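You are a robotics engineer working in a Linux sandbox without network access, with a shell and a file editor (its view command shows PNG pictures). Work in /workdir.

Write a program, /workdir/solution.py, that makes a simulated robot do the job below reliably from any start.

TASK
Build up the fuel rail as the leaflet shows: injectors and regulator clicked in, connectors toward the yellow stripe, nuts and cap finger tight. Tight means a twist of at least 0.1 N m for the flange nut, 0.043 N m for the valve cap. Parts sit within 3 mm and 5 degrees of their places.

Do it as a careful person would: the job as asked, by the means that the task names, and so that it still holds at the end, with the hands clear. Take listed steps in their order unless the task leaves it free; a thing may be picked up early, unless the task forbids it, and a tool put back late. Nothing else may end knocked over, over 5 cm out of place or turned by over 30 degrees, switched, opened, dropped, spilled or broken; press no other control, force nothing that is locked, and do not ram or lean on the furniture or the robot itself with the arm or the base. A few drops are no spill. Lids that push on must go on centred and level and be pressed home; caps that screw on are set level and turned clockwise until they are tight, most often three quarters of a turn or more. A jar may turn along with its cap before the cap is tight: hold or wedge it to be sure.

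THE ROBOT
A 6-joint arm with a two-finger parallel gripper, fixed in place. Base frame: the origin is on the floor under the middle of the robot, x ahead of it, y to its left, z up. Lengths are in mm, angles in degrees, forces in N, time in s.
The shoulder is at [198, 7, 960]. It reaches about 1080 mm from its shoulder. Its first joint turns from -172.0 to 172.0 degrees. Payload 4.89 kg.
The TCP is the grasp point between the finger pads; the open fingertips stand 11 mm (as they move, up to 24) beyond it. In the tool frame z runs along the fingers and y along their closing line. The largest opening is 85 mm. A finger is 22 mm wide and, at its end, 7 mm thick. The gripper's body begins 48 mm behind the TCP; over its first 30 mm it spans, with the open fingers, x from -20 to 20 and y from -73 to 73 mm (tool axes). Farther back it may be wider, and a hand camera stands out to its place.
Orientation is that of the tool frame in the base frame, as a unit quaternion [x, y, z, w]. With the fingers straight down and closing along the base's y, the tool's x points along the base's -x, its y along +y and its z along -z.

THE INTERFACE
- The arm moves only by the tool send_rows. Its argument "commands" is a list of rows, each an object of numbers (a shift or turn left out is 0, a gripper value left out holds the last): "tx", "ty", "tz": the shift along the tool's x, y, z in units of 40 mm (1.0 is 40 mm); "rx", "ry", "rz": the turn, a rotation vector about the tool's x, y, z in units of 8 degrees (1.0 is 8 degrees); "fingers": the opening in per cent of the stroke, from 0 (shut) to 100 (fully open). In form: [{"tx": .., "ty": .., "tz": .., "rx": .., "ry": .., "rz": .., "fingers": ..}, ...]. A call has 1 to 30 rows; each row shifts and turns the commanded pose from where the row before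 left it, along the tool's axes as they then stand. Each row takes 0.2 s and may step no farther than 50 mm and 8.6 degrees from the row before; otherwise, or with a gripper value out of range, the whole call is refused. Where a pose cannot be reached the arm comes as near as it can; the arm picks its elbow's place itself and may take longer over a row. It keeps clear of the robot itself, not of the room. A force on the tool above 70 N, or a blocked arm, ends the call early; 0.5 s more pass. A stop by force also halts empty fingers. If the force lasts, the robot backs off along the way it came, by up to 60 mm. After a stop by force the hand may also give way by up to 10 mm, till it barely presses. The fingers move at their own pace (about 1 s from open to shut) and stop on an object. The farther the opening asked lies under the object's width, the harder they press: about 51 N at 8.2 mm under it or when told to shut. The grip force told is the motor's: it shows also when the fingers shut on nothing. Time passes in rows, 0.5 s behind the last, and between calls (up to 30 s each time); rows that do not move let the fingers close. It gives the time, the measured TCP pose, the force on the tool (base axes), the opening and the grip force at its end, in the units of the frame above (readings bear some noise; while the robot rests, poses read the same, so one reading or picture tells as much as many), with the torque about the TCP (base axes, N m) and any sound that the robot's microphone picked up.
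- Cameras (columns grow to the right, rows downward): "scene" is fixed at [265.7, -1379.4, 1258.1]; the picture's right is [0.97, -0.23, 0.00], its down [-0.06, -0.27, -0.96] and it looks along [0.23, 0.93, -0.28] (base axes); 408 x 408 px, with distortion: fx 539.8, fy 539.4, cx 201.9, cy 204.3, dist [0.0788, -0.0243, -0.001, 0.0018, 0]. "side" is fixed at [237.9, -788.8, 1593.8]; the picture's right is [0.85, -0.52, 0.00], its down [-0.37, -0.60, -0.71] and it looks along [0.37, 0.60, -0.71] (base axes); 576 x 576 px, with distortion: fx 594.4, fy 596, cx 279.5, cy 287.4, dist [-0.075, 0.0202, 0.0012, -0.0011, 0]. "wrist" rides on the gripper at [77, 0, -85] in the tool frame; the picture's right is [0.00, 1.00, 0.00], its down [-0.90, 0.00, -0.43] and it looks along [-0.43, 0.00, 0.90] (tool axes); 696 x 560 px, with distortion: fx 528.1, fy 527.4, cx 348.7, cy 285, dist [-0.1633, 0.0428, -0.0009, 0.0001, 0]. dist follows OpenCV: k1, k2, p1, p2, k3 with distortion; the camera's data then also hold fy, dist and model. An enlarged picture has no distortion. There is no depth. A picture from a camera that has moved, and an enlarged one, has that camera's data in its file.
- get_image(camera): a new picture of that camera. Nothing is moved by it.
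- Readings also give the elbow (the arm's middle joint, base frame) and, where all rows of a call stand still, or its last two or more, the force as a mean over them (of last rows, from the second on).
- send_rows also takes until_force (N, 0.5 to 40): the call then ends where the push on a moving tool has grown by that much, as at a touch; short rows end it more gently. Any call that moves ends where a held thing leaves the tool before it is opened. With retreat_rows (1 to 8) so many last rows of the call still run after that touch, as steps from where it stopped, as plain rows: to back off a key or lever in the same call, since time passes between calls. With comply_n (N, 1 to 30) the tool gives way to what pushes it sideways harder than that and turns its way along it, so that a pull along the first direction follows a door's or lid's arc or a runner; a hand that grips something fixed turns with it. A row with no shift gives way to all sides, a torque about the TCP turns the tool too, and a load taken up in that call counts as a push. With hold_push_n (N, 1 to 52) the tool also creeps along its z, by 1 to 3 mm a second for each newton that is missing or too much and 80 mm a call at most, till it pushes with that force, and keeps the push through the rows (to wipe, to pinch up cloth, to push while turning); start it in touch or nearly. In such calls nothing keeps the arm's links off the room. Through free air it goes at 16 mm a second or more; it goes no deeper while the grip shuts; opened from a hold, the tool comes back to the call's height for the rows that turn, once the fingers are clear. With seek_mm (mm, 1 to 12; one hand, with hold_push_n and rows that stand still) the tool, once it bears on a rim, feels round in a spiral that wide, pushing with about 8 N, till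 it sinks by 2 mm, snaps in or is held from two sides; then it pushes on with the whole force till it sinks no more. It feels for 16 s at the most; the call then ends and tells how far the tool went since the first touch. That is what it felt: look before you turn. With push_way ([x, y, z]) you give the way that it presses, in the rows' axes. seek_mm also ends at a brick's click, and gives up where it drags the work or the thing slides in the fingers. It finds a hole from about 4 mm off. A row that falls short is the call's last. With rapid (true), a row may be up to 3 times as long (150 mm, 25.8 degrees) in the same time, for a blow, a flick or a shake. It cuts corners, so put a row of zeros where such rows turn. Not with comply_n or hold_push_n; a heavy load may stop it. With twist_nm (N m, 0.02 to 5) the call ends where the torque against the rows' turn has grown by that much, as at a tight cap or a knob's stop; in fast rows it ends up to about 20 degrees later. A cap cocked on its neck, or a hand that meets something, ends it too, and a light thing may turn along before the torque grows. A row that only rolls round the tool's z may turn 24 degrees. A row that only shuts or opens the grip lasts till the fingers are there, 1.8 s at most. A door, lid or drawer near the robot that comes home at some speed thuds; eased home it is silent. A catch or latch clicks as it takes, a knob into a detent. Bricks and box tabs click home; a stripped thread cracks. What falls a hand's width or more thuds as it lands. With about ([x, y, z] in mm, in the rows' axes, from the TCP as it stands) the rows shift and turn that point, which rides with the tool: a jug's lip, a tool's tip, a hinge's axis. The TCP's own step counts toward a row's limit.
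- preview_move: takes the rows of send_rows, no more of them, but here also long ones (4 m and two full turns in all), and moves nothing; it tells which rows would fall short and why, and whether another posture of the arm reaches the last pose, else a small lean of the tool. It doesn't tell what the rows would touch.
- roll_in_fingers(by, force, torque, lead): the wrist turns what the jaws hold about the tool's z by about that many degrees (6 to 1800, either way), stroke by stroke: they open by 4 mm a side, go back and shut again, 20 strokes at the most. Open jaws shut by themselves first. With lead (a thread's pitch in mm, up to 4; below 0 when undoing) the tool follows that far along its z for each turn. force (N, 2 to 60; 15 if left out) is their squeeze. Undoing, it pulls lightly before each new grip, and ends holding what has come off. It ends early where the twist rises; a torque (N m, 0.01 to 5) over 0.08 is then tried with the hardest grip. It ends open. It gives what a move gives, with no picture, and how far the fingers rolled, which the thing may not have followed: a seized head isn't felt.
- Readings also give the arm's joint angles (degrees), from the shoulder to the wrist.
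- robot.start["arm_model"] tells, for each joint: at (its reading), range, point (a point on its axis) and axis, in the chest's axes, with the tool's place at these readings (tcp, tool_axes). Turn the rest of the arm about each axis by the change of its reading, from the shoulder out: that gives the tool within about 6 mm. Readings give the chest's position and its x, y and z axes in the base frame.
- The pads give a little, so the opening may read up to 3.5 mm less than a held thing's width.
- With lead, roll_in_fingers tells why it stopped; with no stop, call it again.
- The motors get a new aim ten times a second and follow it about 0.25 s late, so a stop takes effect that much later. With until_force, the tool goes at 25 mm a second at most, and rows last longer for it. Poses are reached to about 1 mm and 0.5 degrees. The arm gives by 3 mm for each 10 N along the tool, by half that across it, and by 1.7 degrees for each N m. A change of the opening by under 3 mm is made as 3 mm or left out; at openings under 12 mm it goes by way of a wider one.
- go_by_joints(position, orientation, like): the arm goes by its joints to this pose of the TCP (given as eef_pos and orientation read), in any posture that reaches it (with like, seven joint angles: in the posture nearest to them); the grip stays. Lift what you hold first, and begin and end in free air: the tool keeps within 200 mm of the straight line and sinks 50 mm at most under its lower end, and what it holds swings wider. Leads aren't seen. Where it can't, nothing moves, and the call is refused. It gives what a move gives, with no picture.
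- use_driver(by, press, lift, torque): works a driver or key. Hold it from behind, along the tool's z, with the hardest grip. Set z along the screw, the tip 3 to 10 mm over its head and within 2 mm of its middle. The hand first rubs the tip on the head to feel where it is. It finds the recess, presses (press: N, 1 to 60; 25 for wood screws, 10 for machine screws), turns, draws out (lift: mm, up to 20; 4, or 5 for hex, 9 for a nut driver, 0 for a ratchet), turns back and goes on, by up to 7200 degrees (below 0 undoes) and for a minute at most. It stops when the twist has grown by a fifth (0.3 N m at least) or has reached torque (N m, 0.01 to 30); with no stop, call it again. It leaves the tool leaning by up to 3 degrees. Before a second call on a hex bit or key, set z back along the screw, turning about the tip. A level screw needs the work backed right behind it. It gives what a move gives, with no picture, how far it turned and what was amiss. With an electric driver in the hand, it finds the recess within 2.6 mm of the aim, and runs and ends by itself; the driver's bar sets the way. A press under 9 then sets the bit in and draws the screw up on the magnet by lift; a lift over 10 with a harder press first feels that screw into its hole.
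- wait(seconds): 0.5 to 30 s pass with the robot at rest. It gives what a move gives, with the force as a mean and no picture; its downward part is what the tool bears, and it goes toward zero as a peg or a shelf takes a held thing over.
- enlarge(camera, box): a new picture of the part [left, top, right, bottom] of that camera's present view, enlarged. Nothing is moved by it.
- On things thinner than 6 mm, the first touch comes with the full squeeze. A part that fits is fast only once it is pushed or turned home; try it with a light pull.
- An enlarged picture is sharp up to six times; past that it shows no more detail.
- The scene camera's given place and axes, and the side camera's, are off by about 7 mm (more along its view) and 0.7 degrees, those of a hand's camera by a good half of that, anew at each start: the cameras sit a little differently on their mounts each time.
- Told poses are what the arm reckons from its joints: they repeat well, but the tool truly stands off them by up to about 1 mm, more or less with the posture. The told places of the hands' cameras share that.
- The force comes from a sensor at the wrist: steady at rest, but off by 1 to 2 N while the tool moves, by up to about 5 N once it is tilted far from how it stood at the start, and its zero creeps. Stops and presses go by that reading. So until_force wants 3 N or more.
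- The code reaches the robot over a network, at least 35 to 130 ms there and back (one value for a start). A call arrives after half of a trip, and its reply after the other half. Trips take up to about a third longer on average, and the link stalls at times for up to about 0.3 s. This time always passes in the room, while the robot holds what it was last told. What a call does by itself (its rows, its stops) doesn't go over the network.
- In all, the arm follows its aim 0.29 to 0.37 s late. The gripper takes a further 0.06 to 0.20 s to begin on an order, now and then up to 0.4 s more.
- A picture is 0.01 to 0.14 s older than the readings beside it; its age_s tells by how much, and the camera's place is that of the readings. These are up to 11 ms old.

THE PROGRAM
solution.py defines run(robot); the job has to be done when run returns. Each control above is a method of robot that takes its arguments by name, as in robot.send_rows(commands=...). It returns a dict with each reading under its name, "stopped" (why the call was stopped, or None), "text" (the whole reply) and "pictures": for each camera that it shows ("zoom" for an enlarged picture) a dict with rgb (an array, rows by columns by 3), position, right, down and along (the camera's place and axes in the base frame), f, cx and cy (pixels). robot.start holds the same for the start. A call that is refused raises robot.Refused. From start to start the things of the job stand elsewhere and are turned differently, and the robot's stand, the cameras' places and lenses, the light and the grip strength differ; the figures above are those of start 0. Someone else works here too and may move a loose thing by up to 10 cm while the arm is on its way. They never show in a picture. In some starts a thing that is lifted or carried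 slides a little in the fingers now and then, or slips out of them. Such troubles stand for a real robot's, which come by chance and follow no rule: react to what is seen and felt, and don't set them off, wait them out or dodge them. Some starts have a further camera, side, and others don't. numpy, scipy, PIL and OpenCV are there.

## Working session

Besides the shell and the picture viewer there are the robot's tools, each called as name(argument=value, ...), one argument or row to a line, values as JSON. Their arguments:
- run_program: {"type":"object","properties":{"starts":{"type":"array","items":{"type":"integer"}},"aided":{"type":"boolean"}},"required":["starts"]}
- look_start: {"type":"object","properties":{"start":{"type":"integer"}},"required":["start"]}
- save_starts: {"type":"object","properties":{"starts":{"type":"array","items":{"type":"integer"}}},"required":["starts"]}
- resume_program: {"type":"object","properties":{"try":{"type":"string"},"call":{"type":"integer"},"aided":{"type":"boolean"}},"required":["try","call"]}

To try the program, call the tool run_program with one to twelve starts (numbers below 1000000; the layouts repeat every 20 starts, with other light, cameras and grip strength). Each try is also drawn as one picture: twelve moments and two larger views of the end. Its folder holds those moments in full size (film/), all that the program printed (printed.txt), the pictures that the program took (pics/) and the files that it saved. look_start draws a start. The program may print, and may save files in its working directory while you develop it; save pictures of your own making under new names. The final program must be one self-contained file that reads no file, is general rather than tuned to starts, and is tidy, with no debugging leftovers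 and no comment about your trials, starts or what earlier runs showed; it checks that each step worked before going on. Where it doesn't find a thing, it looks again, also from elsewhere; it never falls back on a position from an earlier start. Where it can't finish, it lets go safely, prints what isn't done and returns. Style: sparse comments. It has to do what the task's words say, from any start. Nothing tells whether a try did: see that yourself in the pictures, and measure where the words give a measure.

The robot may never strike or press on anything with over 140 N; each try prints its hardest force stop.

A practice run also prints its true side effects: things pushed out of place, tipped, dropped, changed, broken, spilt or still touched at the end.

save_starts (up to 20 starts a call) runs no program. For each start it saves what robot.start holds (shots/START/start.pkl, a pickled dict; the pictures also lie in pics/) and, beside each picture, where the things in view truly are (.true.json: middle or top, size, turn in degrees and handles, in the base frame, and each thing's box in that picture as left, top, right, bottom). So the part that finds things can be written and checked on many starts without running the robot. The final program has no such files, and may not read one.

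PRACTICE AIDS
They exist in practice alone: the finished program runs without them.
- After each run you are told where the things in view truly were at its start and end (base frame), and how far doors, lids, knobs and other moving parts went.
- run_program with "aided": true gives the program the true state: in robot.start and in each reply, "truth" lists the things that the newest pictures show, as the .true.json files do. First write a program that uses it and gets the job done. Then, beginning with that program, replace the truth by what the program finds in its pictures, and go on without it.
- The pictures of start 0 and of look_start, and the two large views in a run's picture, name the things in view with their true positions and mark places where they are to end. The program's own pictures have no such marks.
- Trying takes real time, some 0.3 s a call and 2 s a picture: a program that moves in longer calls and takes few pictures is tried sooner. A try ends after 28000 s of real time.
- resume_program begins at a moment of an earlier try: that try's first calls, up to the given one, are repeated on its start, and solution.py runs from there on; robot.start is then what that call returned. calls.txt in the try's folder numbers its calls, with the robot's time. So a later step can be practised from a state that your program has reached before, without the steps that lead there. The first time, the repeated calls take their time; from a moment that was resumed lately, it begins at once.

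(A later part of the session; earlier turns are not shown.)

```bash
cd /workdir && cat src/d_kin.py src/g_arm.py src/i_sight.py
```

```text
# ---------------------------------------------------------------- the arm

class Kinematics:
    """The six joints, in the posture with the elbow up and the wrist bent down."""

    def __init__(self, start):
        model = start['arm_model']
        point, axis = np.array(model['point']), np.array(model['axis'])
        self.limits = np.delete(np.array(model['range'], float), 2, axis=0)
        self.limits[2] += 16, -10  # the elbow is neither stretched nor folded
        self.base = np.array(start['chest position']) + point[0]
        flat = point - np.outer(point @ axis[1], axis[1])
        self.upper, self.fore = norm(flat[3] - flat[2]), norm(flat[4] - flat[3])
        self.hand = float((model['tcp'] - point[5]) @ axis[6])
        self.wrist = float((point[4] - model['tcp']) @ axis[5])
        self.aside = float((model['tcp'] - point[0] - self.hand * axis[6]) @ axis[1])

    def chain(self, joints):
        """The tool's pose, the elbow, the wrist's first joint and that joint's axis."""
        pan, lift, bend, nod, swing, roll = np.radians(joints)
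        out, side = heading(joints[0]), heading(joints[0] + 90)
        elbow = self.base + self.upper * (np.sin(lift) * out + np.cos(lift) * Z)
        wrist = elbow + self.fore * (np.sin(lift + bend) * out + np.cos(lift + bend) * Z)
        pitch = lift + bend - nod
        link = np.cos(pitch) * out - np.sin(pitch) * Z
        z = -(np.sin(pitch) * out + np.cos(pitch) * Z) * np.sin(swing) + side * np.cos(swing)
        x = -link * np.cos(roll) - np.cross(z, link) * np.sin(roll)
        origin = wrist + self.aside * side + self.wrist * link + self.hand * z
        return frame(np.column_stack([x, np.cross(z, x), z]), origin), elbow, wrist, side

    def pose(self, joints):
        return self.chain(joints)[0]

    def solve(self, pose):
        """The joint angles that come nearest to a pose."""
        x, z = pose[:3, 0], pose[:3, 2]
        centre = pose[:3, 3] - self.hand * z - self.base
        pan = bearing(centre) - np.degrees(np.arcsin(self.aside / max(norm(centre[:2]), self.aside)))
        out, side = heading(pan), heading(pan + 90)
        swing = np.arccos(np.clip(z @ side, -1, 1))
        pitch = np.arctan2(-z @ out, -z[2])
        link = np.cos(pitch) * out - np.sin(pitch) * Z
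        wrist = centre - self.wrist * link
        r, h = wrist @ out, wrist[2]
        cosine = np.clip((r * r + h * h - self.upper ** 2 - self.fore ** 2) / (2 * self.upper * self.fore), -1, 1)
        bend = np.arccos(cosine)
        lift = np.arctan2(r, h) - np.arctan2(self.fore * np.sin(bend), self.upper + self.fore * cosine)
        roll = np.arctan2(-x @ np.cross(z, link), -x @ link)
        return np.r_[pan, np.degrees([lift, bend, lift + bend - pitch, swing, roll])]

    def reaches(self, pose, spare=4.0):
        """Whether a pose is in easy reach, with some degrees to spare at each joint."""
        joints, centre = self.solve(pose), pose[:3, 3] - self.hand * pose[:3, 2] - self.base
        sweep = np.interp(joints[1], (25, 45, 55), (104, 114, 121))  # the robot's body bars the way further round
        return (norm(centre[:2]) > 2 * self.aside and abs(joints[4] - 90) < 65 and abs(joints[0]) < sweep - spare / 2
                and np.all(joints > self.limits[:, 0] + spare) and np.all(joints < self.limits[:, 1] - spare))

    def links(self, joints):
        """Points along the middle of the forearm and the wrist."""
        pose, elbow, wrist, side = self.chain(joints)
        second = wrist + self.aside * side
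        third = pose[:3, 3] - self.hand * pose[:3, 2]
        rods = [(elbow, wrist, 10), (wrist - 15 * side, second, 5), (second - 15 * unit(third - second), third, 4),
                (third - 15 * pose[:3, 2], third + 40 * pose[:3, 2], 3)]
        return np.vstack([np.linspace(*rod) for rod in rods])


# ---------------------------------------------------------------- moves

ROW, ROW_UNITS = ('tx', 'ty', 'tz', 'rx', 'ry', 'rz'), np.array([40, 40, 40, 8, 8, 8])
GIVE = 0.3  # mm for each newton along the tool


class Arm:
    """Sends the moves and keeps the last readings."""

    def __init__(self, robot):
        self.robot, self.clicks = robot, 0
        self.tare = 0.0  # the upward force that is read when nothing is touched
        self.read(robot.start)

    def read(self, reply, aim=None):
        self.pose = frame(Rotation.from_quat(reply['orientation']).as_matrix(), reply['eef_pos'])
        self.gap, self.squeeze, self.force = reply['finger_gap'], reply['grasp_force'], np.array(reply['force'])
        self.stopped, self.text = reply.get('stopped'), reply.get('text', '')
        self.clicks += sum(line.count('snap') + line.count('click') for line in self.text.splitlines() if line.startswith('heard'))
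        there = aim is not None and not self.stopped and np.all(np.abs(difference(aim, self.pose)) < [2, 2, 2, 1, 1, 1])
        self.aim = aim if there else self.pose
        return there

    def follow(self, poses, rest=1, **options):
        """Goes through the poses, with a row for each; tells whether it got to their end."""
        poses = poses + poses[-1:] * rest
        for first in range(0, len(poses), 30):
            part = poses[first:first + 30]
            rows = [dict(zip(ROW, (difference(a, b) / ROW_UNITS).tolist())) for a, b in zip([self.aim] + part, part)]
            if not self.read(self.robot.send_rows(commands=rows, **options), part[-1]):
                return False
        return True

    def slide(self, pose, step=20.0, **options):
        return self.follow(straight(self.aim, pose, step), **options)

    def creep(self, pose):
        """Goes slowly, which leaves no error across the way but a steady one; the next move makes that good."""
        if self.slide(pose, 4):
            self.aim = frame(self.aim[:3, :3], self.pose[:3, 3])

    def grip(self, gap):
        if abs(gap - self.gap) > 1.5:
            self.read(self.robot.send_rows(commands=[{'fingers': float(np.clip(100 * gap / OPEN, 0, 100))}]), self.aim)

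    def wait(self):
        self.read(self.robot.wait(seconds=1.0), self.aim)

    def push(self, force, rows=8, **options):
        """Pushes straight down for a while."""
        way = (-self.pose[2, :3]).tolist()
        self.read(self.robot.send_rows(commands=[{}] * rows, hold_push_n=force, push_way=way, **options))

    def ease(self):
        """Takes the push off without moving."""
        for _ in range(3):
            if self.force[2] > self.tare + 3:
                self.aim = self.pose
                self.slide(shift(GIVE * (self.force[2] - self.tare) * Z) @ self.pose)

    def roll(self, angle, pitch, torque):
        """Turns a screw stroke by stroke; tells how far the fingers rolled."""
        reply = self.robot.roll_in_fingers(by=angle, force=20, torque=torque, lead=pitch if angle > 0 else -pitch)
        self.read(reply)
        return abs(reply['fingers rolled'])
# ---------------------------------------------------------------- getting about and looking

WANTED = (LARGE_BLOCK, SMALL_BLOCK, RAIL, REGULATOR, INJECTOR, CAP, NUT)
# Points around the manifold to look at, each with the camera's distance.
STATIONS = ((380, 30, 540), (0, 30, 540), (-380, 30, 540),
            *((x, y, 400) for y in (-100, 170) for x in (-450, -150, 150, 450)[::1 if y < 0 else -1]))


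class Worker:
    """The arm with its camera, and what it knows of the bench."""

    def __init__(self, robot):
        self.robot, self.arm, self.scene = robot, Arm(robot), Scene()
        self.planner = Planner(robot.start, self.scene)
        self.lens = View(robot.start['pictures']['wrist'], np.zeros(3), np.eye(4), self.arm.pose, OPEN)
        self.bench, self.offset = None, np.eye(4)
        self.held, self.hold, self.missed = None, None, None
        self.eyes = {station: [] for station in STATIONS}

    def go(self, pose):
        for _ in range(3):
            points = hand_shape(round(self.arm.gap)).points
            if self.held:
                points = np.vstack([points, carry(self.hold, self.held.kind.shape.points)])
            poses = self.planner.route(self.arm.aim, pose, points, self.scene.obstacles(self.held), self.held is not None)
            if not poses or self.arm.follow(poses):
                return
            self.check_hold()
        raise Trouble('the arm does not get where it should')

    def reach(self, pose):
        try:
            self.go(pose)
            return True
        except Trouble:
            return False

    def check_hold(self):
        if self.held and self.arm.stopped:
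            self.arm.wait()
        if self.held and self.arm.gap < 6:
            thing, self.held = self.held, None
            self.lose(thing, self.arm.pose[:3, 3], 'is not in the fingers')

    def lose(self, thing, point, words):
        self.scene.things.remove(thing)
        self.missed = point
        raise Trouble(f'the {thing.kind.name} {words}')

    def look(self, points=None):
        """A picture of the hand camera, enlarged around some points if they are given."""
        if points is None:
            picture = self.robot.get_image(camera='wrist')['pictures']['wrist']
        else:
            camera = self.arm.pose @ inverse(self.lens.tool) @ self.lens.told @ self.offset
            pixels, size = self.lens.project(points, camera), self.lens.size
            low, high = np.clip(pixels.min(0), 0, size), np.clip(pixels.max(0), 0, size)
            half = size * np.clip(np.max((high - low) / size), 1 / 6, 1) / 2
            middle = np.clip((low + high) / 2, half, size - half)
            box = np.r_[middle - half, middle + half].round().astype(int).tolist()
            picture = self.robot.enlarge(camera='wrist', box=box)['pictures']['zoom']
        if self.bench is None:
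            self.bench = bench_shade(picture['rgb'])
        return View(picture, self.bench, self.offset, self.arm.pose, self.arm.gap)

    def look_at(self, point, radius):
        return self.look(ball(point, radius))

    def face(self, point, distance, **wishes):
        """Takes the camera to where it sees a point; tells whether it could."""
        return any(map(self.reach, islice(self.planner.viewpoints(self.arm.aim, point, distance, **wishes), 3)))

    def find_manifold(self):
        """Finds the manifold from high up, and learns from it how the camera sits on the hand."""
        scene, base = self.scene, self.planner.kinematics.base
        scene.fences = [slab((-3000, 3000), (-3000, 3000), (0, min(300, self.arm.pose[2, 3] - BENCH - 40)), shift(BENCH * Z))]
        pictures = self.robot.start['pictures']
        fixed = pictures.get('side', pictures['scene'])
        aim = np.array(fixed['position']) + np.array(fixed['along']) * (BENCH - fixed['position'][2]) / fixed['along'][2]
        for reach, turn in product((480, 700), (0, -35, 35, -70, 70, -105, 105)):
            side = bearing(aim - base) + turn
            if not self.face(base * [1, 1, 0] + reach * heading(side) + BENCH * Z, 600, yaws=[side + 90]):
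                continue
            self.bench = None
            found = scene.spot(MANIFOLD, self.look())
            if found and found[0].quality > 0.2:
                pose, views = found[0].pose, []
                for x, yaw in ((0, 90), (-150, 0), (150, -90)):
                    if self.face(carry(pose, [x, 0, 30]), 470, yaws=[bearing(pose[:3, 3] - base) + yaw]):
                        views.append(self.look())
                        if len(views) == 1:
                            pose = (scene.spot(MANIFOLD, views[0]) + found)[0].pose
                manifold, offset = calibrate(views, pose) if len(views) > 1 else (found[0], self.offset)
                if manifold.quality > 0.5:
                    self.offset, scene.level = offset, manifold.pose[2, 3]
                    scene.things.append(manifold)
                    return views
        raise Trouble('the manifold is not to be seen')

    def survey(self):
        """Learns where everything is."""
        scene, views = self.scene, self.find_manifold()
        manifold = scene.first(MANIFOLD).pose
        leaflet = scene.find_leaflet(views)
        scene.things.append(leaflet)
        for station in STATIONS[:3]:
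            self.visit(station)
        scene.fences = [slab((-1500, 1500), (WORK_BACK + 30, 1500), (0, 330), manifold),
                        slab((-235, 235), (-10, 190), (0, 305), leaflet.pose @ spin(X, -27.5))]
        self.search(WANTED, stations=STATIONS[3:])

    def visit(self, station):
        """Looks at a stretch of the bench, each time from another side."""
        scene, manifold, eyes = self.scene, self.scene.first(MANIFOLD).pose, self.eyes.get(station, [])
        if self.face(carry(manifold, [*station[:2], 0]), station[2], unlike=eyes[-3:],
                     yaws=bearing(manifold[:3, 0]) + np.arange(0, 360, 90)):
            eyes.append((self.arm.pose @ MOUNT)[:3, 3])
            self.scan()
        rail = scene.first(RAIL)
        if rail and not rail.fitted and rail.vague and self.face(rail.middle, RAIL.close, without=rail):
            scene.things.remove(rail)
            self.scan()

    def search(self, kinds, near=None, stations=STATIONS):
        """Looks over the bench, first around a point, until all things of these kinds are known."""
        if near is not None:
            spot = carry(inverse(self.scene.first(MANIFOLD).pose), near)[:2]
            stations = [(*spot, 420), *sorted(stations, key=lambda station: norm(station[:2] - spot))]
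        self.missed = None
        for station in stations:
            if any(self.scene.lacks(kind) for kind in kinds):
                self.visit(station)

    def scan(self):
        """Forgets the loose things that are gone from their places in view, and takes note of new ones."""
        scene, view = self.scene, self.look()
        scene.things = [thing for thing in scene.things if not scene.gone(thing, view)]
        for kind in WANTED:
            for pixel in scene.evidence(view).patches(kind, scene.level + 15) if scene.lacks(kind) else ():
                point = view.on_level(pixel, scene.level + 15)
                if scene.lacks(kind) and scene.on_bench(point) and view.shows(pixel, 20):
                    close = view if kind is RAIL else self.look_at(point, kind.shape.radius + 15)
                    for thing in scene.spot(kind, close, near=point, within=kind.shape.radius + 5)[:1]:
                        if thing.quality > kind.sure:
                            scene.things.append(scene.rest(thing, close))

    def locate(self, thing):
        """Measures a thing anew from where the camera is."""
        scene, kind = self.scene, thing.kind
        view = self.look_at(thing.middle, kind.shape.radius + 12)
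        found = [scene.settle(kind, thing.pose, [view], thing, rough) for rough in (2, 6)]
        if not (thing.seat and max(t.quality * t.colours ** 3 for t in found) > 0.45):
            found += scene.spot(kind, view, thing, thing.middle, kind.shape.radius + 10)
        if max(t.quality for t in found) < 0.45:
            found.append(scene.polish(found[1], scene.evidence(view, thing), thing))
        found = [t for t in found if t.quality > 0.35]
        if not found:
            self.lose(thing, thing.middle, 'is not where it was')
        best = max(found, key=lambda t: t.merit)
        same = [t for t in found if np.all(np.less(apart(kind, t.pose, thing.pose), (4, 20)))]
        if thing.views and same and best not in same:  # an earlier picture helps to tell two likely poses apart
            best = max(best, *same, key=lambda t: t.merit * scene.settle(kind, t.pose, thing.views[-1:], thing, kind.rough).merit)
        best = scene.rest(best, view)
        if apart(kind, best.pose, thing.pose)[0] > 6:
            thing.seat = None
        thing.pose, thing.seen_from = turned_like(kind, best.pose, thing.pose), best.seen_from
        thing.views = (*thing.views[-1:], view)
```

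```bash
cd /workdir && cat src/f_find.py
```

```text
def refine(shape, pose, views, others, reaches, spread):
    """Fits a shape to its edges in some pictures; gives the pose, and its agreement with them."""
    def posed(x):
        return pose @ shift(shape.middle) @ nudge(x) @ shift(-shape.middle)

    x, spread = np.zeros(6), np.array(spread, float)
    for reach in reaches:
        matches = [match_edges(view, shape, posed(x), others(view), reach) for view in views]
        weights = np.concatenate([m.weights for m in matches])
        if weights.sum() < 5:
            return pose, 0.0, 0.0
        tolerance = max(reach / 3, 0.12, 0.4 / max(m.scale for m in matches))
        x = least_squares(lambda x: np.concatenate([m.misses(posed(x)) for m in matches]), weights, spread, tolerance, x)
    return posed(x), *agreement(matches, posed(x))


def agreement(matches, pose):
    """The share of the edge points that were found in their places, and their number."""
    good = sum(m.weights[np.abs(m.misses(pose)) < max(0.3, 0.7 / m.scale)].sum() for m in matches)
    sought = max(sum(m.sought for m in matches), 20)
    return good / sought, sought


def overlap(thing, view, screens):
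    """How much of its coloured patch the picture and the model of a thing have in common."""
    corners = view.project(thing.solids.corners.reshape(-1, 3))
    pixels = np.stack(np.meshgrid(*np.linspace(corners.min(0), corners.max(0), 50).T), -1).reshape(-1, 2)
    rays = view.rays(pixels)
    depth, stuff = thing.solids.cast(view.eye, rays)
    shown = view.shows(pixels) & (depth < screens.cast(view.eye, rays)[0])
    expected, seen = stuff == thing.kind.mark, sample(view.tints[thing.kind.mark], pixels[None])[0] > 0.5
    return np.sum(shown & expected & seen) / max(np.sum(shown & (expected | seen)), 1)


def silhouette(thing, view, screens):
    """How much the outline of a thing and the grey patch around it have in common."""
    around = outline(view, thing.solids, 25) & ~outline(view, screens, 1)
    expected, seen = outline(view, thing.solids), view.tints[STEEL] > 0.5
    return np.sum(around & expected & seen) / max(np.sum(around & (expected | seen)), 1)


def outline(view, solids, grow=0.0):
    """The mask of the pixels that the bodies cover, grown by some mm."""
    mask = np.zeros(view.size[::-1], np.uint8)
    for corners, middle in zip(solids.corners, solids.balls[:, :3]):
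        corners = np.vstack([corners, (corners + np.roll(corners, 1, 0)) / 2])
        if ((corners - view.eye) @ view.camera[:3, 2]).min() > 10:
            hull = cv2.convexHull(view.project(corners).round().astype(np.int32))
            cv2.fillConvexPoly(mask, hull, 1)
            cv2.polylines(mask, [hull], True, 1, 1 + int(2 * grow * view.focal[0] / norm(middle - view.eye)))
    return mask > 0


class Evidence:
    """For each stuff and pixel of a picture, how much it speaks for that stuff where no known thing accounts for it."""

    def __init__(self, view, screens, known):
        tints, light = view.tints, -0.9 * view.tints[BLACK]
        dark = np.maximum(ramp(-light, 0.45, 0.85) * tints[STEEL], ramp(-light, 1, 1.4)) * (1 - tints[GREEN]) * (1 - tints[BLUE])
        looks = {**tints, BLACK: dark, STEEL: tints[STEEL] * (1 - dark * 0.7), WHITE: tints[STEEL] * ramp(light, 0, 0.2)}
        maps = np.stack([looks[stuff] - 0.4 for stuff in sorted(looks)])
        for alike in ([STEEL, BLACK, WHITE], [BRASS, YELLOW], [GREEN], [BLUE]):
            taken = outline(view, known.only(np.isin(known.stuff, alike)), 1.5)
            maps[alike] = np.where(taken, np.minimum(maps[alike], -0.01), maps[alike])
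        self.view, self.maps = view, np.pad(maps * ~outline(view, screens, 1), ((0, 0), (1, 1), (1, 1)))

    def patches(self, kind, level):
        """The middles of the patches of colour that may belong to this kind."""
        view = self.view
        mask = (self.maps[kind.mark, 1:-1, 1:-1] > 0).astype(np.uint8)
        scale = view.focal[0] / norm(view.on_level(view.size / 2, level) - view.eye)
        kernel = cv2.getStructuringElement(cv2.MORPH_ELLIPSE, (int(2 * scale) * 2 + 1,) * 2)
        mask = cv2.morphologyEx(mask, cv2.MORPH_CLOSE, kernel)
        if kind.mark == WHITE:
            mask = cv2.morphologyEx(mask, cv2.MORPH_OPEN, kernel, iterations=4)
        _, labels, stats, middles = cv2.connectedComponentsWithStats(mask)
        deep = self.maps[YELLOW, 1:-1, 1:-1] > -0.1 if kind.mark == BRASS else mask
        for count, core, pixel in zip(stats[1:, 4], np.bincount(labels.ravel(), deep.ravel())[1:], middles[1:]):
            size = ((view.on_level(pixel, level) - view.eye) @ view.camera[:3, 2] / view.focal[0]) ** 2
            if kind.area[0] < count * size < kind.area[1] and core * size > kind.area[0] / 3:
                yield pixel

    def likeness(self, shape, axes, origins):
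        """For many poses, how well the colours agree, how much of the shape is in sight, and how much could be."""
        skin = probes(shape)
        points = skin[:, :3] @ axes.transpose(0, 2, 1) + origins[:, None]
        facing = np.maximum(((skin[:, 3:6] @ axes.transpose(0, 2, 1)) * unit(self.view.eye - points)).sum(-1), 0)
        pixels = np.clip(self.view.project(points).round().astype(int) + 1, 0, self.view.size + 1)
        votes = self.maps[skin[:, 6].astype(int), pixels[..., 1], pixels[..., 0]]
        return (votes * facing) @ skin[:, 7], ((votes != 0) * facing) @ skin[:, 7], facing @ skin[:, 7]


@lru_cache(None)
def probes(shape):
    """A few skin points of each stuff, weighted so that small coloured patches count."""
    rows = []
    for stuff in np.unique(shape.skin[:, 6]):
        skin = shape.skin[shape.skin[:, 6] == stuff]
        share = skin[:, 7].sum() / shape.skin[:, 7].sum()
        count = int(30 + share * max(220, skin[:, 7].sum() / 120))
        picked = np.random.default_rng(0).choice(len(skin), count, p=skin[:, 7] / skin[:, 7].sum())
        rows.append(np.c_[skin[picked, :7], np.full(count, skin[:, 7].sum() / count / share ** 0.3)])
    return np.vstack(rows)


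def best_poses(kind, evidence, axes, origins, count):
    """The few distinct poses that agree best with the colours, each slid and turned on the bench to agree better."""
    def score(axes, origins):
        return sum(e.likeness(kind.shape, axes, origins)[0] for e in evidence)

    middle, picked = kind.shape.middle, []
    scores = np.concatenate([score(axes[i:i + 300], origins[i:i + 300]) for i in range(0, len(axes), 300)])
    for i in np.argsort(-scores)[:200]:
        pose = frame(axes[i], origins[i])
        if len(picked) < count and all(apart(kind, pose, other)[1] > 50 for other in picked):
            picked.append(pose)
    for pose in picked:
        for size, (move, turn) in product((1, 0.5, 0.2), ((X, 0), (Y, 0), (0 * X, 12))):
            steps = size * np.array([0, *np.linspace(-1, 1, 12)])[:, None]
            axes = Rotation.from_rotvec(steps * turn * Z, degrees=True).as_matrix() @ pose[:3, :3]
            way = spin(Z, bearing(pose[:3, 0] if pose[2, 2] > 0.99 or kind in (RAIL, LEAFLET) else pose[:3, 2]))[:3, :3] @ move
            origins = carry(pose, middle) + steps * way * 0.3 * kind.shape.radius - axes @ middle
            best = np.argmax(score(axes, origins))
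            pose = frame(axes[best], origins[best])
        yield pose


def apart(kind, a, b):
    """How far two poses of a kind lie apart, in mm and degrees, its symmetry aside."""
    distance = norm(carry(a, kind.shape.middle) - carry(b, kind.shape.middle))
    roll = abs(wrap(bearing(a[:3, :3].T @ b[:3, 0]), kind.period)) if kind.period else 0
    return distance, max(angle_between(a[:3, 2], b[:3, 2]), roll)


def foot(kind, pose):
    return carry(pose, kind.shape.points)[:, 2].min()


def attitude(pose):
    """How far a pose is tipped from upright, and rolled about its own axis."""
    return angle_between(pose[:3, 2], Z), 180 - bearing(pose[2])


def slid(kind, pose, view, level):
    """The pose, moved along the line of sight until the thing's foot is at this level."""
    sight = carry(pose, kind.shape.middle) - view.eye
    return shift(sight * (level - foot(kind, pose)) / sight[2]) @ pose


def turned_like(kind, pose, other):
    """Of the poses in which the thing looks the same, the one nearest to another."""
    roll = bearing(pose[:3, :3].T @ other[:3, 0])
    return pose @ spin(Z, kind.period * round(roll / kind.period) if kind.period else roll)


class Scene:
    """What is known of the bench and the things on it."""

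    def __init__(self):
        self.level = BENCH
        self.things = []
        self.fences = []

    def first(self, kind):
        return next((thing for thing in self.things if thing.kind is kind), None)

    def loose(self, kind):
        return [thing for thing in self.things if thing.kind is kind and not thing.fitted]

    def lacks(self, kind):
        return sum(thing.kind is kind for thing in self.things) < NEEDED.get(kind, 1)

    def solids(self, without=None):
        return Solids.join([thing.solids for thing in self.things if thing is not without])

    def leaflet(self):
        return Solids.join([thing.solids for thing in self.things if thing.kind is LEAFLET])

    def top(self):
        return slab((-3000, 3000), (-3000, 3000), (-100, 0), shift(self.level * Z))

    def hindrances(self, without=None):
        return Solids.join([self.solids(without), *self.fences])

    def obstacles(self, without=None):
        return Solids.join([self.top(), self.hindrances(without)])

    def screens(self, without=None):
        """For a picture, the bodies that may hide a thing in it."""
        solids = self.solids(without)
        return lambda view: Solids.join([solids, view.hand])

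    def evidence(self, view, without=None):
        return Evidence(view, Solids.join([view.hand, self.leaflet()]), self.solids(without))

    def inland(self, pose):
        """How far inside the edges of the bench's clear part a pose lies."""
        manifold = self.first(MANIFOLD)
        if manifold is None:
            return np.inf
        x, y, _ = carry(inverse(manifold.pose), pose[:3, 3])
        return min(WORK_SIDE - abs(x), y - WORK_FRONT, WORK_BACK - y)

    def on_bench(self, point):
        return self.inland(shift(point)) > -35

    def grounded(self, kind, pose):
        """Where a thing comes to rest that is let go just above the bench."""
        return shift(np.clip(self.level - foot(kind, pose), -12, 0) * Z) @ pose

    def floors(self, kind, view, pixel):
        """The heights of what a thing seen at this pixel may rest on."""
        if kind is RAIL or not kind.rests:
            return [self.level]
        under = Solids.join([self.top(), *(thing.solids for thing in self.things if thing.fitted or not thing.kind.rests)])
        ray = view.rays(pixel)
        low, high = (max(self.level, view.eye[2] + ray[2] * min(solids.cast(view.eye, ray[None])[0][0], 3000) - 12)
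                     for solids in (under.only(under.balls[:, 2] < self.level + 50), under))
        return [low, high] if high > low + 15 else [low]

    def settle(self, kind, pose, views, without=None, rough=3.0, spread=None):
        """The thing at the pose near this one that fits the pictures."""
        reaches, screens = [r for r in (12, 6, 3, 2, 1.3, 0.8) if r <= rough] + [0.5], self.screens(without)
        spread = spread or ((4, 4, 4, 8, 8, 8) if kind.rests else (20, 20, 0.7, 0.01, 0.01, 10))
        thing = Thing(kind, *refine(kind.shape, pose, views, screens, reaches, spread))
        thing.seen_from = norm(thing.middle - views[0].eye)
        if kind in (INJECTOR, RAIL):
            thing.colours = (overlap if kind is INJECTOR else silhouette)(thing, views[0], screens(views[0]))
        if kind is INJECTOR:  # its connector cannot lie inside the bench
            thing.quality *= 1 - ramp((self.level - foot(kind, thing.pose)) / thing.seen_from, 0.025, 0.1)
        return thing

    def around_bar(self, pose, evidence):
        """For each way in which the rail may rest, its likeliest poses with the bar on the same line in the picture."""
        for flip, roll in product((0, 180), RAIL_ROLLS):
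            start = shift(carry(pose, BAR_Z * Z)) @ spin(Z, bearing(pose[:3, 0]) + flip) @ spin(X, roll) @ shift(-BAR_Z * Z)
            origins = carry(slid(RAIL, start, evidence.view, self.level), np.outer(range(-180, 181, 4), X))
            scores = evidence.likeness(RAIL.shape, start[None, :3, :3], origins)[0]
            peaks = np.flatnonzero(scores == maximum_filter1d(scores, 11))
            yield from (frame(start[:3, :3], origins[i]) for i in peaks[np.argsort(-scores[peaks])[:3]])

    def polish(self, thing, evidence, without=None):
        """The best fit among those that start turned from this one."""
        kind, view = thing.kind, evidence.view
        for _ in range(3):
            starts = self.around_bar(thing.pose, evidence) if kind is RAIL else thing.pose @ kind.variants
            best = max((self.settle(kind, pose, [view], without, kind.rough) for pose in starts), key=lambda t: t.merit)
            if best.merit < 1.1 * thing.merit:
                return max(best, thing, key=lambda t: t.merit)
            thing = best
        return thing

    def rest(self, thing, view):
        """Makes good what a single picture leaves open: the thing's distance, and a slight tilt or roll."""
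        kind, (tilt, roll) = thing.kind, attitude(thing.pose)
        axes, low = thing.pose, foot(kind, thing.pose) < self.level + 3
        if min(tilt, 180 - tilt) < (8 if kind is RAIL else 5):
            axes = pointing(Z if tilt < 90 else -Z, thing.pose[:3, 0])
        for rest in kind.rests:
            off = wrap(rest[1] - roll, kind.period) if kind.period else 0
            if low and rest[0] % 180 and abs(tilt - rest[0]) < 3 and abs(off) < 10:
                axes = spin(Z, bearing(thing.pose[:3, 2])) @ spin(Y, rest[0]) @ spin(Z, roll + off)
        thing.pose = frame(axes[:3, :3], thing.middle) @ shift(-kind.shape.middle)
        if low:
            thing.pose = slid(kind, thing.pose, view, self.level)
        return thing

    def guesses(self, kind, evidence, pixel):
        """For each way in which it may rest, the likeliest poses of a thing seen at this pixel."""
        view = evidence.view
        ray = view.rays(pixel)
        offsets, corners = np.array(list(product(*kind.leeway, [0]))), kind.shape.solids.corners.reshape(-1, 3)
        for floor, axes in product(self.floors(kind, view, pixel), kind.turns):
            anchors = axes @ np.array(kind.anchor, float)
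            heights = floor + anchors[:, 2] - (axes[:, 2] @ corners.T).min(1)
            origins = view.eye + np.outer((heights - view.eye[2]) / ray[2], ray) - anchors
            origins = (origins[:, None] + offsets @ axes.transpose(0, 2, 1)).reshape(-1, 3)
            yield from best_poses(kind, [evidence], np.repeat(axes, len(offsets), 0), origins, 2)

    def spot(self, kind, view, without=None, near=None, within=130.0):
        """The things of this kind that a picture shows, besides the known ones, the clearest first."""
        evidence, found = self.evidence(view, without), []
        for pixel in evidence.patches(kind, self.level + 15):
            point = view.on_level(pixel, self.level + 15)
            printed = self.leaflet().cast(view.eye, view.rays(pixel)[None])[0][0] < norm(point - view.eye)
            if self.on_bench(point) and not printed and (near is None or norm((point - near)[:2]) < within):
                thing = max((self.settle(kind, pose, [view], without, kind.rough)
                             for pose in self.guesses(kind, evidence, pixel)), key=lambda t: t.merit)
                if kind.rests:
                    thing = self.polish(thing, evidence, without)
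                votes, seen, whole = np.ravel(evidence.likeness(kind.shape, thing.pose[None, :3, :3], thing.pose[None, :3, 3]))
                thing.quality *= ramp(votes / max(seen, 1), -0.1, 0.15) * ramp(seen / whole, 0.3, 0.7)
                if kind is RAIL:
                    thing.quality *= ramp(thing.colours, 0.45, 0.65)
                found.append(thing)
        return sorted(found, key=lambda thing: -thing.quality)

    def gone(self, thing, view):
        """Whether a picture shows that a loose thing is not where it was."""
        if thing.fitted or not thing.kind.rests:
            return False
        evidence = self.evidence(view, thing)
        votes, seen, whole = np.ravel(evidence.likeness(thing.kind.shape, thing.pose[None, :3, :3], thing.pose[None, :3, 3]))
        hidden = self.solids(thing).cast(view.eye, unit(thing.middle - view.eye)[None])[0][0] < norm(thing.middle - view.eye)
        return seen > 0.7 * whole and votes < -0.25 * seen and not hidden

    def find_leaflet(self, views):
        manifold = self.first(MANIFOLD).pose
        evidence = [self.evidence(view) for view in views]
        poses = np.array([manifold @ shift([x, y, 0]) @ spin(Z, yaw) for x, y, yaw in
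                          product(range(-240, 241, 40), range(140, 321, 20), range(-24, 25, 8))])
        pose = next(best_poses(LEAFLET, evidence, poses[:, :3, :3], poses[:, :3, 3], 1))
        return max((self.settle(LEAFLET, pose @ shift(y * Y) @ spin(Z, yaw), views, rough=12)
                    for y, yaw in product((0, -10, 10), (0, -4, 4))), key=lambda thing: thing.merit)


def slab(xs, ys, zs, place):
    s = Shape(1000)
    s.box(xs, ys, zs, NOTHING, place)
    return s.bodies[0]


def calibrate(views, pose):
    """The manifold's pose and the camera's offset from its told place: the best fit from several first guesses."""
    manifold, offset = fit_camera(views, pose, np.eye(4), 12)
    level = shift((BENCH - manifold.pose[2, 3]) * Z) @ manifold.pose
    fits = [fit_camera(views, level @ shift(move), offset, 3) for move in (0 * X, 4 * X, -4 * X, 4 * Y, -4 * Y)]
    manifold, offset = max([(manifold, offset), *fits], key=lambda fit: fit[0].quality)
    for view in views:
        view.camera = view.told @ offset
    return manifold, offset


def fit_camera(views, pose, offset, rough):
    """Fits the manifold's pose and the camera's offset to the edges of the manifold and the finger pads."""
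    outlines, pads, nothing = manifold_shape(fine=False), pads_shape(views[0].gap), Solids.join([])
    x, spread = np.r_[difference(np.eye(4), offset), np.zeros(6)], np.array([5, 5, 5, 0.6, 0.6, 0.6, 30, 30, 30, 0.01, 0.01, 10])
    for reach in (r for r in (12, 8, 5, 3, 2, 1.2, 0.7, 0.5) if r <= rough):
        for view in views:
            view.camera = view.told @ nudge(x[:6])
        shape = MANIFOLD.shape if reach < 2.5 else outlines
        matches = [match_edges(view, shape, pose @ nudge(x[6:]), view.hand, reach) for view in views]
        fingers = [match_edges(view, pads, view.tool, nothing, min(reach, 5)) for view in views]

        def misses(x):
            offset, manifold = nudge(x[:6]), pose @ nudge(x[6:])
            return np.concatenate([m.misses(manifold, m.view.told @ offset) for m in matches]
                                  + [m.misses(m.view.tool, m.view.told @ offset) for m in fingers])

        weights = np.concatenate([m.weights for m in matches] + [6 * m.weights for m in fingers])
        x = least_squares(misses, weights, spread, max(0.2, reach / 3), x)
    for view in views:
        view.camera = view.told @ nudge(x[:6])
    return Thing(MANIFOLD, pose @ nudge(x[6:]), *agreement(matches, pose @ nudge(x[6:]))), nudge(x[:6])
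```

```bash
cd /workdir && cat dev/st.py dev/why.py dev/t_route.py dev/hook.py dev/x_all.py dev/ed.py; ls runs/028_start41 | head -50
```

```text
exec(open('/workdir/dev/lib.py').read())
STATE=None
exec(open('/workdir/dev/hook.py').read().split("def picture(")[0])
LOG[0]=sys.stdout
def state(p): return restore(pickle.load(open(p if p[0]=='/' else '/workdir/runs/'+p,'rb')))
from collections import Counter
def why(job,thing,seats,steepest,margin):
    P=job.planner; sc=job.scene; C=Counter(); obstacles=Solids.join([sc.solids(thing),*sc.fences]); goal=seats[0].pose; kind=thing.kind
    def clear(gap,poses,solids,least): return all(P.room(p,hand_shape(round(gap)).points,solids,least+1)>least for p in poses)
    for g in GRASPS[kind]:
        tool=thing.pose@g.tool
        if not(lean_of(tool)<70 and lean_of(goal@g.tool)<=steepest and abs(tool[2,1])<0.6): continue
        own=kind.shape.solids.at(thing.pose)
        if not P.kinematics.reaches(tool): r='reach'
        elif not clear(g.width,[tool],sc.top(),1.2): r='bench'
        elif own.clearance(carry(tool,hand_shape(round(g.width+2)).points),0,1)<0: r='own'
        elif not clear(g.width,[tool],obstacles,margin): r='obst:'+min(sc.things,key=lambda t:99 if t is thing else t.solids.clearance(carry(tool,hand_shape(round(g.width)).points))).kind.name
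        elif not P.opening(kind,thing.pose,g,LIFT,obstacles,margin): r='way'
        else: r='ok' if any(P.opening(kind,s.pose,g,s.entry+LIFT,obstacles,1.0) for s in seats) else 'seat'
        C[g.width,r]+=1
    return sorted(C.items())
exec(open('/workdir/dev/st.py').read())
import time,glob,itertools
for f in sys.argv[1:]:
    job=state(f); sc=job.scene; P=job.planner; ends=[]
    for th in [t for k in NEEDED for t in sc.loose(k)]:
        seats=job.stands(th) or (job.seats(th) if th.kind is not CAP else [])
        t=P.transfer(job.arm.aim,th,seats,62,1)
        if t: ends+=[th.pose@t.grasp.tool@shift(-STAND_OFF*Z),t.seat.pose@t.grasp.tool@shift(-STAND_OFF*Z)]
    bad=0;T=[];L=[]
    for a,b in itertools.combinations(ends,2):
        t0=time.time()
        try: L.append(len(P.route(a,b,hand_shape(47).points,sc.obstacles())))
        except Trouble: bad+=1; print(P.kinematics.solve(a),P.kinematics.solve(b))
        T.append(time.time()-t0)
    print(f,len(T),'bad',bad,'time',np.mean(T).round(2),np.max(T).round(2),'rows',np.mean(L).round(),np.max(L))
# ---------------------------------------------------------------- DEV
import pickle, time, os, base64, traceback
np.set_printoptions(precision=2, suppress=True, linewidth=200)
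LOG = [None]
def say(*a):
    print(*a, file=LOG[0], flush=True)
class Spy:
    def __init__(self, robot, n=0):
        self._r = robot; self.start = robot.start; self.Refused = robot.Refused; self.n = n; self.last = robot.start
        self.log = LOG[0] = open('log.txt', 'w'); self.shots = {}
    def __getattr__(self, name):
        f = getattr(self._r, name)
        def call(**k):
            r = f(**k); self.n += 1
            a = {x: (len(y) if x == 'commands' and 'fingers' not in y[0] else [round(y[0]['fingers'] * OPEN / 100, 1)] if x == 'commands' else np.round(y, 2).tolist() if not isinstance(y, str) else y) for x, y in k.items() if x != 'push_way'}
            if 'eef_pos' in r:
                self.last = r
                extra = [l for l in r['text'].split('\n') if not l.split(':')[0] in ('time_s', 'eef_pos', 'orientation', 'force', 'wrist_torque', 'finger_gap', 'grasp_force', 'joint angles', 'elbow', 'chest position', 'chest axes') and not l.startswith('joints allow')]
                say(self.n, r['time_s'], name.replace('send_rows', 'rows'), *(f'{x}={y}' for x, y in a.items()), '->', r['eef_pos'], 'F', r['force'], 'gap', r['finger_gap'], r['grasp_force'], 'STOP' if r['stopped'] else '', '|', ' '.join(e for e in extra if not e.startswith('mean f')).replace('the force on the tool changed by as much as was asked; the commanded pose now lies on the row\'s line, as far along as the tool got', 'touch'))
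            else:
                for p in r.get('pictures', {}).values():
                    self.shots[self.n] = dict({x: y for x, y in p.items() if x != 'rgb'}, eef_pos=self.last['eef_pos'], orientation=self.last['orientation'], gap=self.last['finger_gap'], truth=r.get('truth'))
                    pickle.dump(self.shots, open('shots.pkl', 'wb'))
            return r
        return call
KINDS = {k.name: k for k in (MANIFOLD, LEAFLET, *WANTED)}
def dump(job):
    T = job.scene.things
    ix = lambda t: None if t is None or t not in T else T.index(t)
    seat = lambda s: s and (ix(s.host), s.place, s.entry, s.final)
    return dict(n=job.robot.n, level=job.scene.level, fences=[vars(f) for f in job.scene.fences], bench=job.bench, offset=job.offset, held=ix(job.held), hold=job.hold, aim=job.arm.aim,
                things=[dict(vars(t), views=(), kind=t.kind.name, seat=seat(t.seat), tried=[vars(g) for g in t.tried]) for t in T], kin=vars(job.planner.kinematics),
                lens={k: v for k, v in vars(job.lens).items() if k not in ('rgb', 'tints', 'hand')},
                more={k: v for k, v in vars(job).items() if isinstance(v, (int, float, str, np.ndarray, dict))})
def checkpoint(job):
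    pickle.dump(dump(job), open(f'state_{job.robot.n}.pkl', 'wb')); say('## checkpoint', job.robot.n)
def restore(S, robot=None):
    job = Job.__new__(Job); job.robot = robot; job.scene = sc = Scene(); sc.level = S['level']; sc.fences = [Solids(**f) for f in S['fences']]
    sc.things = [Thing(**dict({k: v for k, v in t.items() if k != 'eyes'}, kind=KINDS[t['kind']], seat=None, tried=tuple(Grasp(**g) for g in t.get('tried', ())))) for t in S['things']]
    for t, d in zip(sc.things, S['things']):
        if d['seat']: t.seat = Seat(sc.things[d['seat'][0]], *d['seat'][1:])
    job.arm = Arm(robot) if robot else Arm.__new__(Arm); job.arm.aim = S['aim']
    if not robot: job.arm.tare = 0; job.arm.pose = S['aim']; job.arm.gap = OPEN
    job.planner = Planner.__new__(Planner); job.planner.scene = sc; job.planner.kinematics = k = Kinematics.__new__(Kinematics); vars(k).update(S['kin']); k.limits = np.array(k.limits, float); k.limits[2] = 18, 154
    job.planner.stand = slab((-120, 120), (-120, 120), (-1000, 60), shift(k.base))
    job.lens = View.__new__(View); vars(job.lens).update(S['lens']); job.eyes = {s: [] for s in STATIONS}; vars(job).update(S['more'])
    job.missed = S['more'].get('missed'); job.bench, job.offset, job.hold = S['bench'], S['offset'], S['hold']; job.held = None if S['held'] is None else sc.things[S['held']]
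    return job
def begin(robot):
    if STATE:
        S = pickle.loads(base64.b64decode(STATE)); return restore(S, Spy(robot, S['n']))
    return Job(Spy(robot))
def tell(job):
    M = job.scene.first(MANIFOLD).pose
    for t in job.scene.things:
        say('  ', t.kind.name, t.middle.round(1), 'm', carry(inverse(M), t.middle).round(1), 'tilt %.1f q %.2f' % (angle_between(t.pose[:3, 2], Z), t.quality), 'fitted' * t.fitted)
def picture(view, items, name):
    im = np.clip(view.rgb[..., ::-1], 0, 255).astype(np.uint8).copy()
    allso = Solids.join([s.solids.at(p) for s, p in items] + [view.hand])
    for s, p in items:
        scale = view.focal[0] / norm(carry(p, s.middle) - view.eye)
        rows = s.edges(carry(inverse(p), view.eye), 7 / scale); P = carry(p, rows[:, :3])
        vis = allso.cast(view.eye, unit(P - view.eye))[0] > np.linalg.norm(P - view.eye, axis=1) - 0.5 - 2 * rows[:, 6]
        for u in view.project(P[vis]):
            if abs(u).max() < 5000: cv2.circle(im, (int(u[0] * 16), int(u[1] * 16)), 20, (255, 0, 255), -1, cv2.LINE_AA, 4)
    cv2.putText(im, name, (5, 25), 0, 0.9, (0, 0, 255), 2); cv2.imwrite(f'o_{name}.jpg', im)
def wrapped(cls, name):
    def deco(g):
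        f = getattr(cls, name); setattr(cls, name, lambda self, *a, **k: g(f, self, *a, **k))
    return deco
LAST = {}
@wrapped(Worker, 'look')
def _(f, self, *a):
    LAST['view'] = f(self, *a); return LAST['view']
_refine = refine
def refine(*a):
    r = _refine(*a); LAST['q'] = max(LAST.get('q', 0), r[1]); return r
@wrapped(Worker, 'locate')
def _(f, self, thing):
    old = thing.pose; LAST['q'] = 0; t0 = time.process_time()
    try: return f(self, thing)
    finally:
        say('  locate', self.robot.n, thing.kind.name, 'q %.2f' % LAST['q'], 'moved', thing.middle - carry(old, thing.kind.shape.middle), difference(old, thing.pose)[3:], 'foot %.1f' % foot(thing.kind, thing.pose), 'tilt %.1f' % angle_between(thing.pose[:3, 2], Z), '%.1fs' % (time.process_time() - t0))
        picture(LAST['view'], [(thing.kind.shape, thing.pose)], f'{self.robot.n:03d}_loc')
@wrapped(Job, 'verify')
def _(f, self, thing):
    LAST['q'] = 0; r = None
    try: r = f(self, thing); return r
    finally:
        say('  verify', self.robot.n, thing.kind.name, 'q %.2f' % LAST['q'], r and difference(thing.pose, turned_like(thing.kind, r.pose, thing.pose)))
        picture(LAST['view'], [(thing.kind.shape, (r or thing).pose)], f'{self.robot.n:03d}_ver')
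@wrapped(Job, 'measure_hold')
def _(f, self, *a):
    old = self.hold; LAST['q'] = 0; m = self.held.kind.shape.middle
    try: return f(self, *a)
    finally: report_hold(self, old, m)
def report_hold(self, old, m):
    r = None; say('  hold', self.robot.n, 'q %.2f' % LAST['q'], 'shift', carry(self.hold, m) - carry(old, m), 'foot', self.hold[:3, 3] - old[:3, 3], 'turn', turn_of(self.hold @ inverse(old)))
    picture(LAST['view'], [(self.held.kind.shape, self.arm.pose @ self.hold)], f'{self.robot.n:03d}_hold'); return r
@wrapped(Job, 'measure_host')
def _(f, self, host, *a):
    old = host.pose; LAST['q'] = 0; r = f(self, host, *a)
    say('  host', self.robot.n, host.kind.name, 'q %.2f' % LAST['q'], difference(old, host.pose), 'z %.2f' % host.pose[2, 3])
    picture(a[0][0], [(host.kind.shape, host.pose), (self.held.kind.shape, self.arm.pose @ self.hold)], f'{self.robot.n:03d}_host'); return r
@wrapped(Job, 'plan')
def _(f, self, thing, *a, **k):
    t0 = time.process_time(); t = f(self, thing, *a, **k)
    if not t: return say('  plan', thing.kind.name, 'NONE', '%.1fs' % (time.process_time() - t0))
    say('  plan', thing.kind.name, 'w', t.grasp.width, 'at', t.grasp.tool[:3, 3], 'leans %.0f %.0f' % (lean_of(thing.pose @ t.grasp.tool), lean_of(t.seat.pose @ t.grasp.tool)), 'open', t.opening, t.release, t.seat.host.kind.name, t.seat.place[:3, 3], '%.1fs' % (time.process_time() - t0)); return t
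@wrapped(Job, 'offer')
def _(f, self, seat):
    goal = f(self, seat); say('  above', self.arm.pose[:3, 3] - goal[:3, 3], 'lean %.1f' % lean_of(goal)); return goal
@wrapped(Job, 'insert')
def _(f, self, seat):
    goal = f(self, seat); say('  left', self.arm.pose[:3, 3] - goal[:3, 3]); return goal
@wrapped(Worker, 'scan')
def _(f, self):
    old = list(self.scene.things); t0 = time.process_time(); f(self); T = self.scene.things
    say('  scan', self.robot.n, 'new', [(t.kind.name, round(t.quality, 2)) for t in T if t not in old], 'gone', [t.kind.name for t in old if t not in T], '%.1fs' % (time.process_time() - t0))
@wrapped(Worker, "survey")
def _(f, self):
    if not STATE: f(self); tell(self)
@wrapped(Job, 'advance')
def _(f, self, kind):
    checkpoint(self)
    try: return f(self, kind)
    except Exception as e:
        say('#!', type(e).__name__, e); raise
_run, _Job = run, Job
def run(robot):
    global Job
    job = begin(robot); Job = lambda r: job
    try: _run(job.robot)
    except Exception: print(traceback.format_exc()); say(traceback.format_exc())
    finally: Job = _Job
    print('robot time', job.robot.last['time_s'], 'calls', job.robot.n)
def sub(f,a,b,n=1):
    f='/workdir/'+f; s=open(f).read(); assert s.count(a)>=1,(f,a); assert n==0 or s.count(a)==1,('many',a); open(f,'w').write(s.replace(a,b))
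def between(f,a,b,new):
    f='/workdir/'+f; s=open(f).read(); i=s.index(a); j=s.index(b,i); open(f,'w').write(s[:i]+new+s[j:])
A,B,C,D,E,F,G,H,I,J=['src/'+x+'.py' for x in 'a_geom b_solids c_parts d_kin e_vision f_find g_arm h_plan i_sight j_job'.split()]
calls.txt
film
film.png
log.txt
o_030_loc.jpg
o_036_hold.jpg
o_037_host.jpg
o_046_loc.jpg
o_060_loc.jpg
o_066_hold.jpg
o_067_host.jpg
o_075_loc.jpg
o_081_hold.jpg
o_082_host.jpg
o_093_ver.jpg
o_095_loc.jpg
o_098_loc.jpg
o_105_hold.jpg
o_114_loc.jpg
o_122_hold.jpg
o_123_host.jpg
o_132_loc.jpg
o_138_hold.jpg
o_139_host.jpg
o_149_ver.jpg
o_159_loc.jpg
o_162_loc.jpg
o_168_hold.jpg
o_176_loc.jpg
o_182_hold.jpg
o_183_host.jpg
o_191_loc.jpg
o_197_hold.jpg
o_199_hold.jpg
o_200_host.jpg
o_210_ver.jpg
o_212_loc.jpg
o_215_loc.jpg
o_218_loc.jpg
o_224_hold.jpg
o_233_loc.jpg
o_240_hold.jpg
o_241_host.jpg
pics
printed.txt
shots.pkl
solution.py
state_112.pkl
state_129.pkl
state_157.pkl
```

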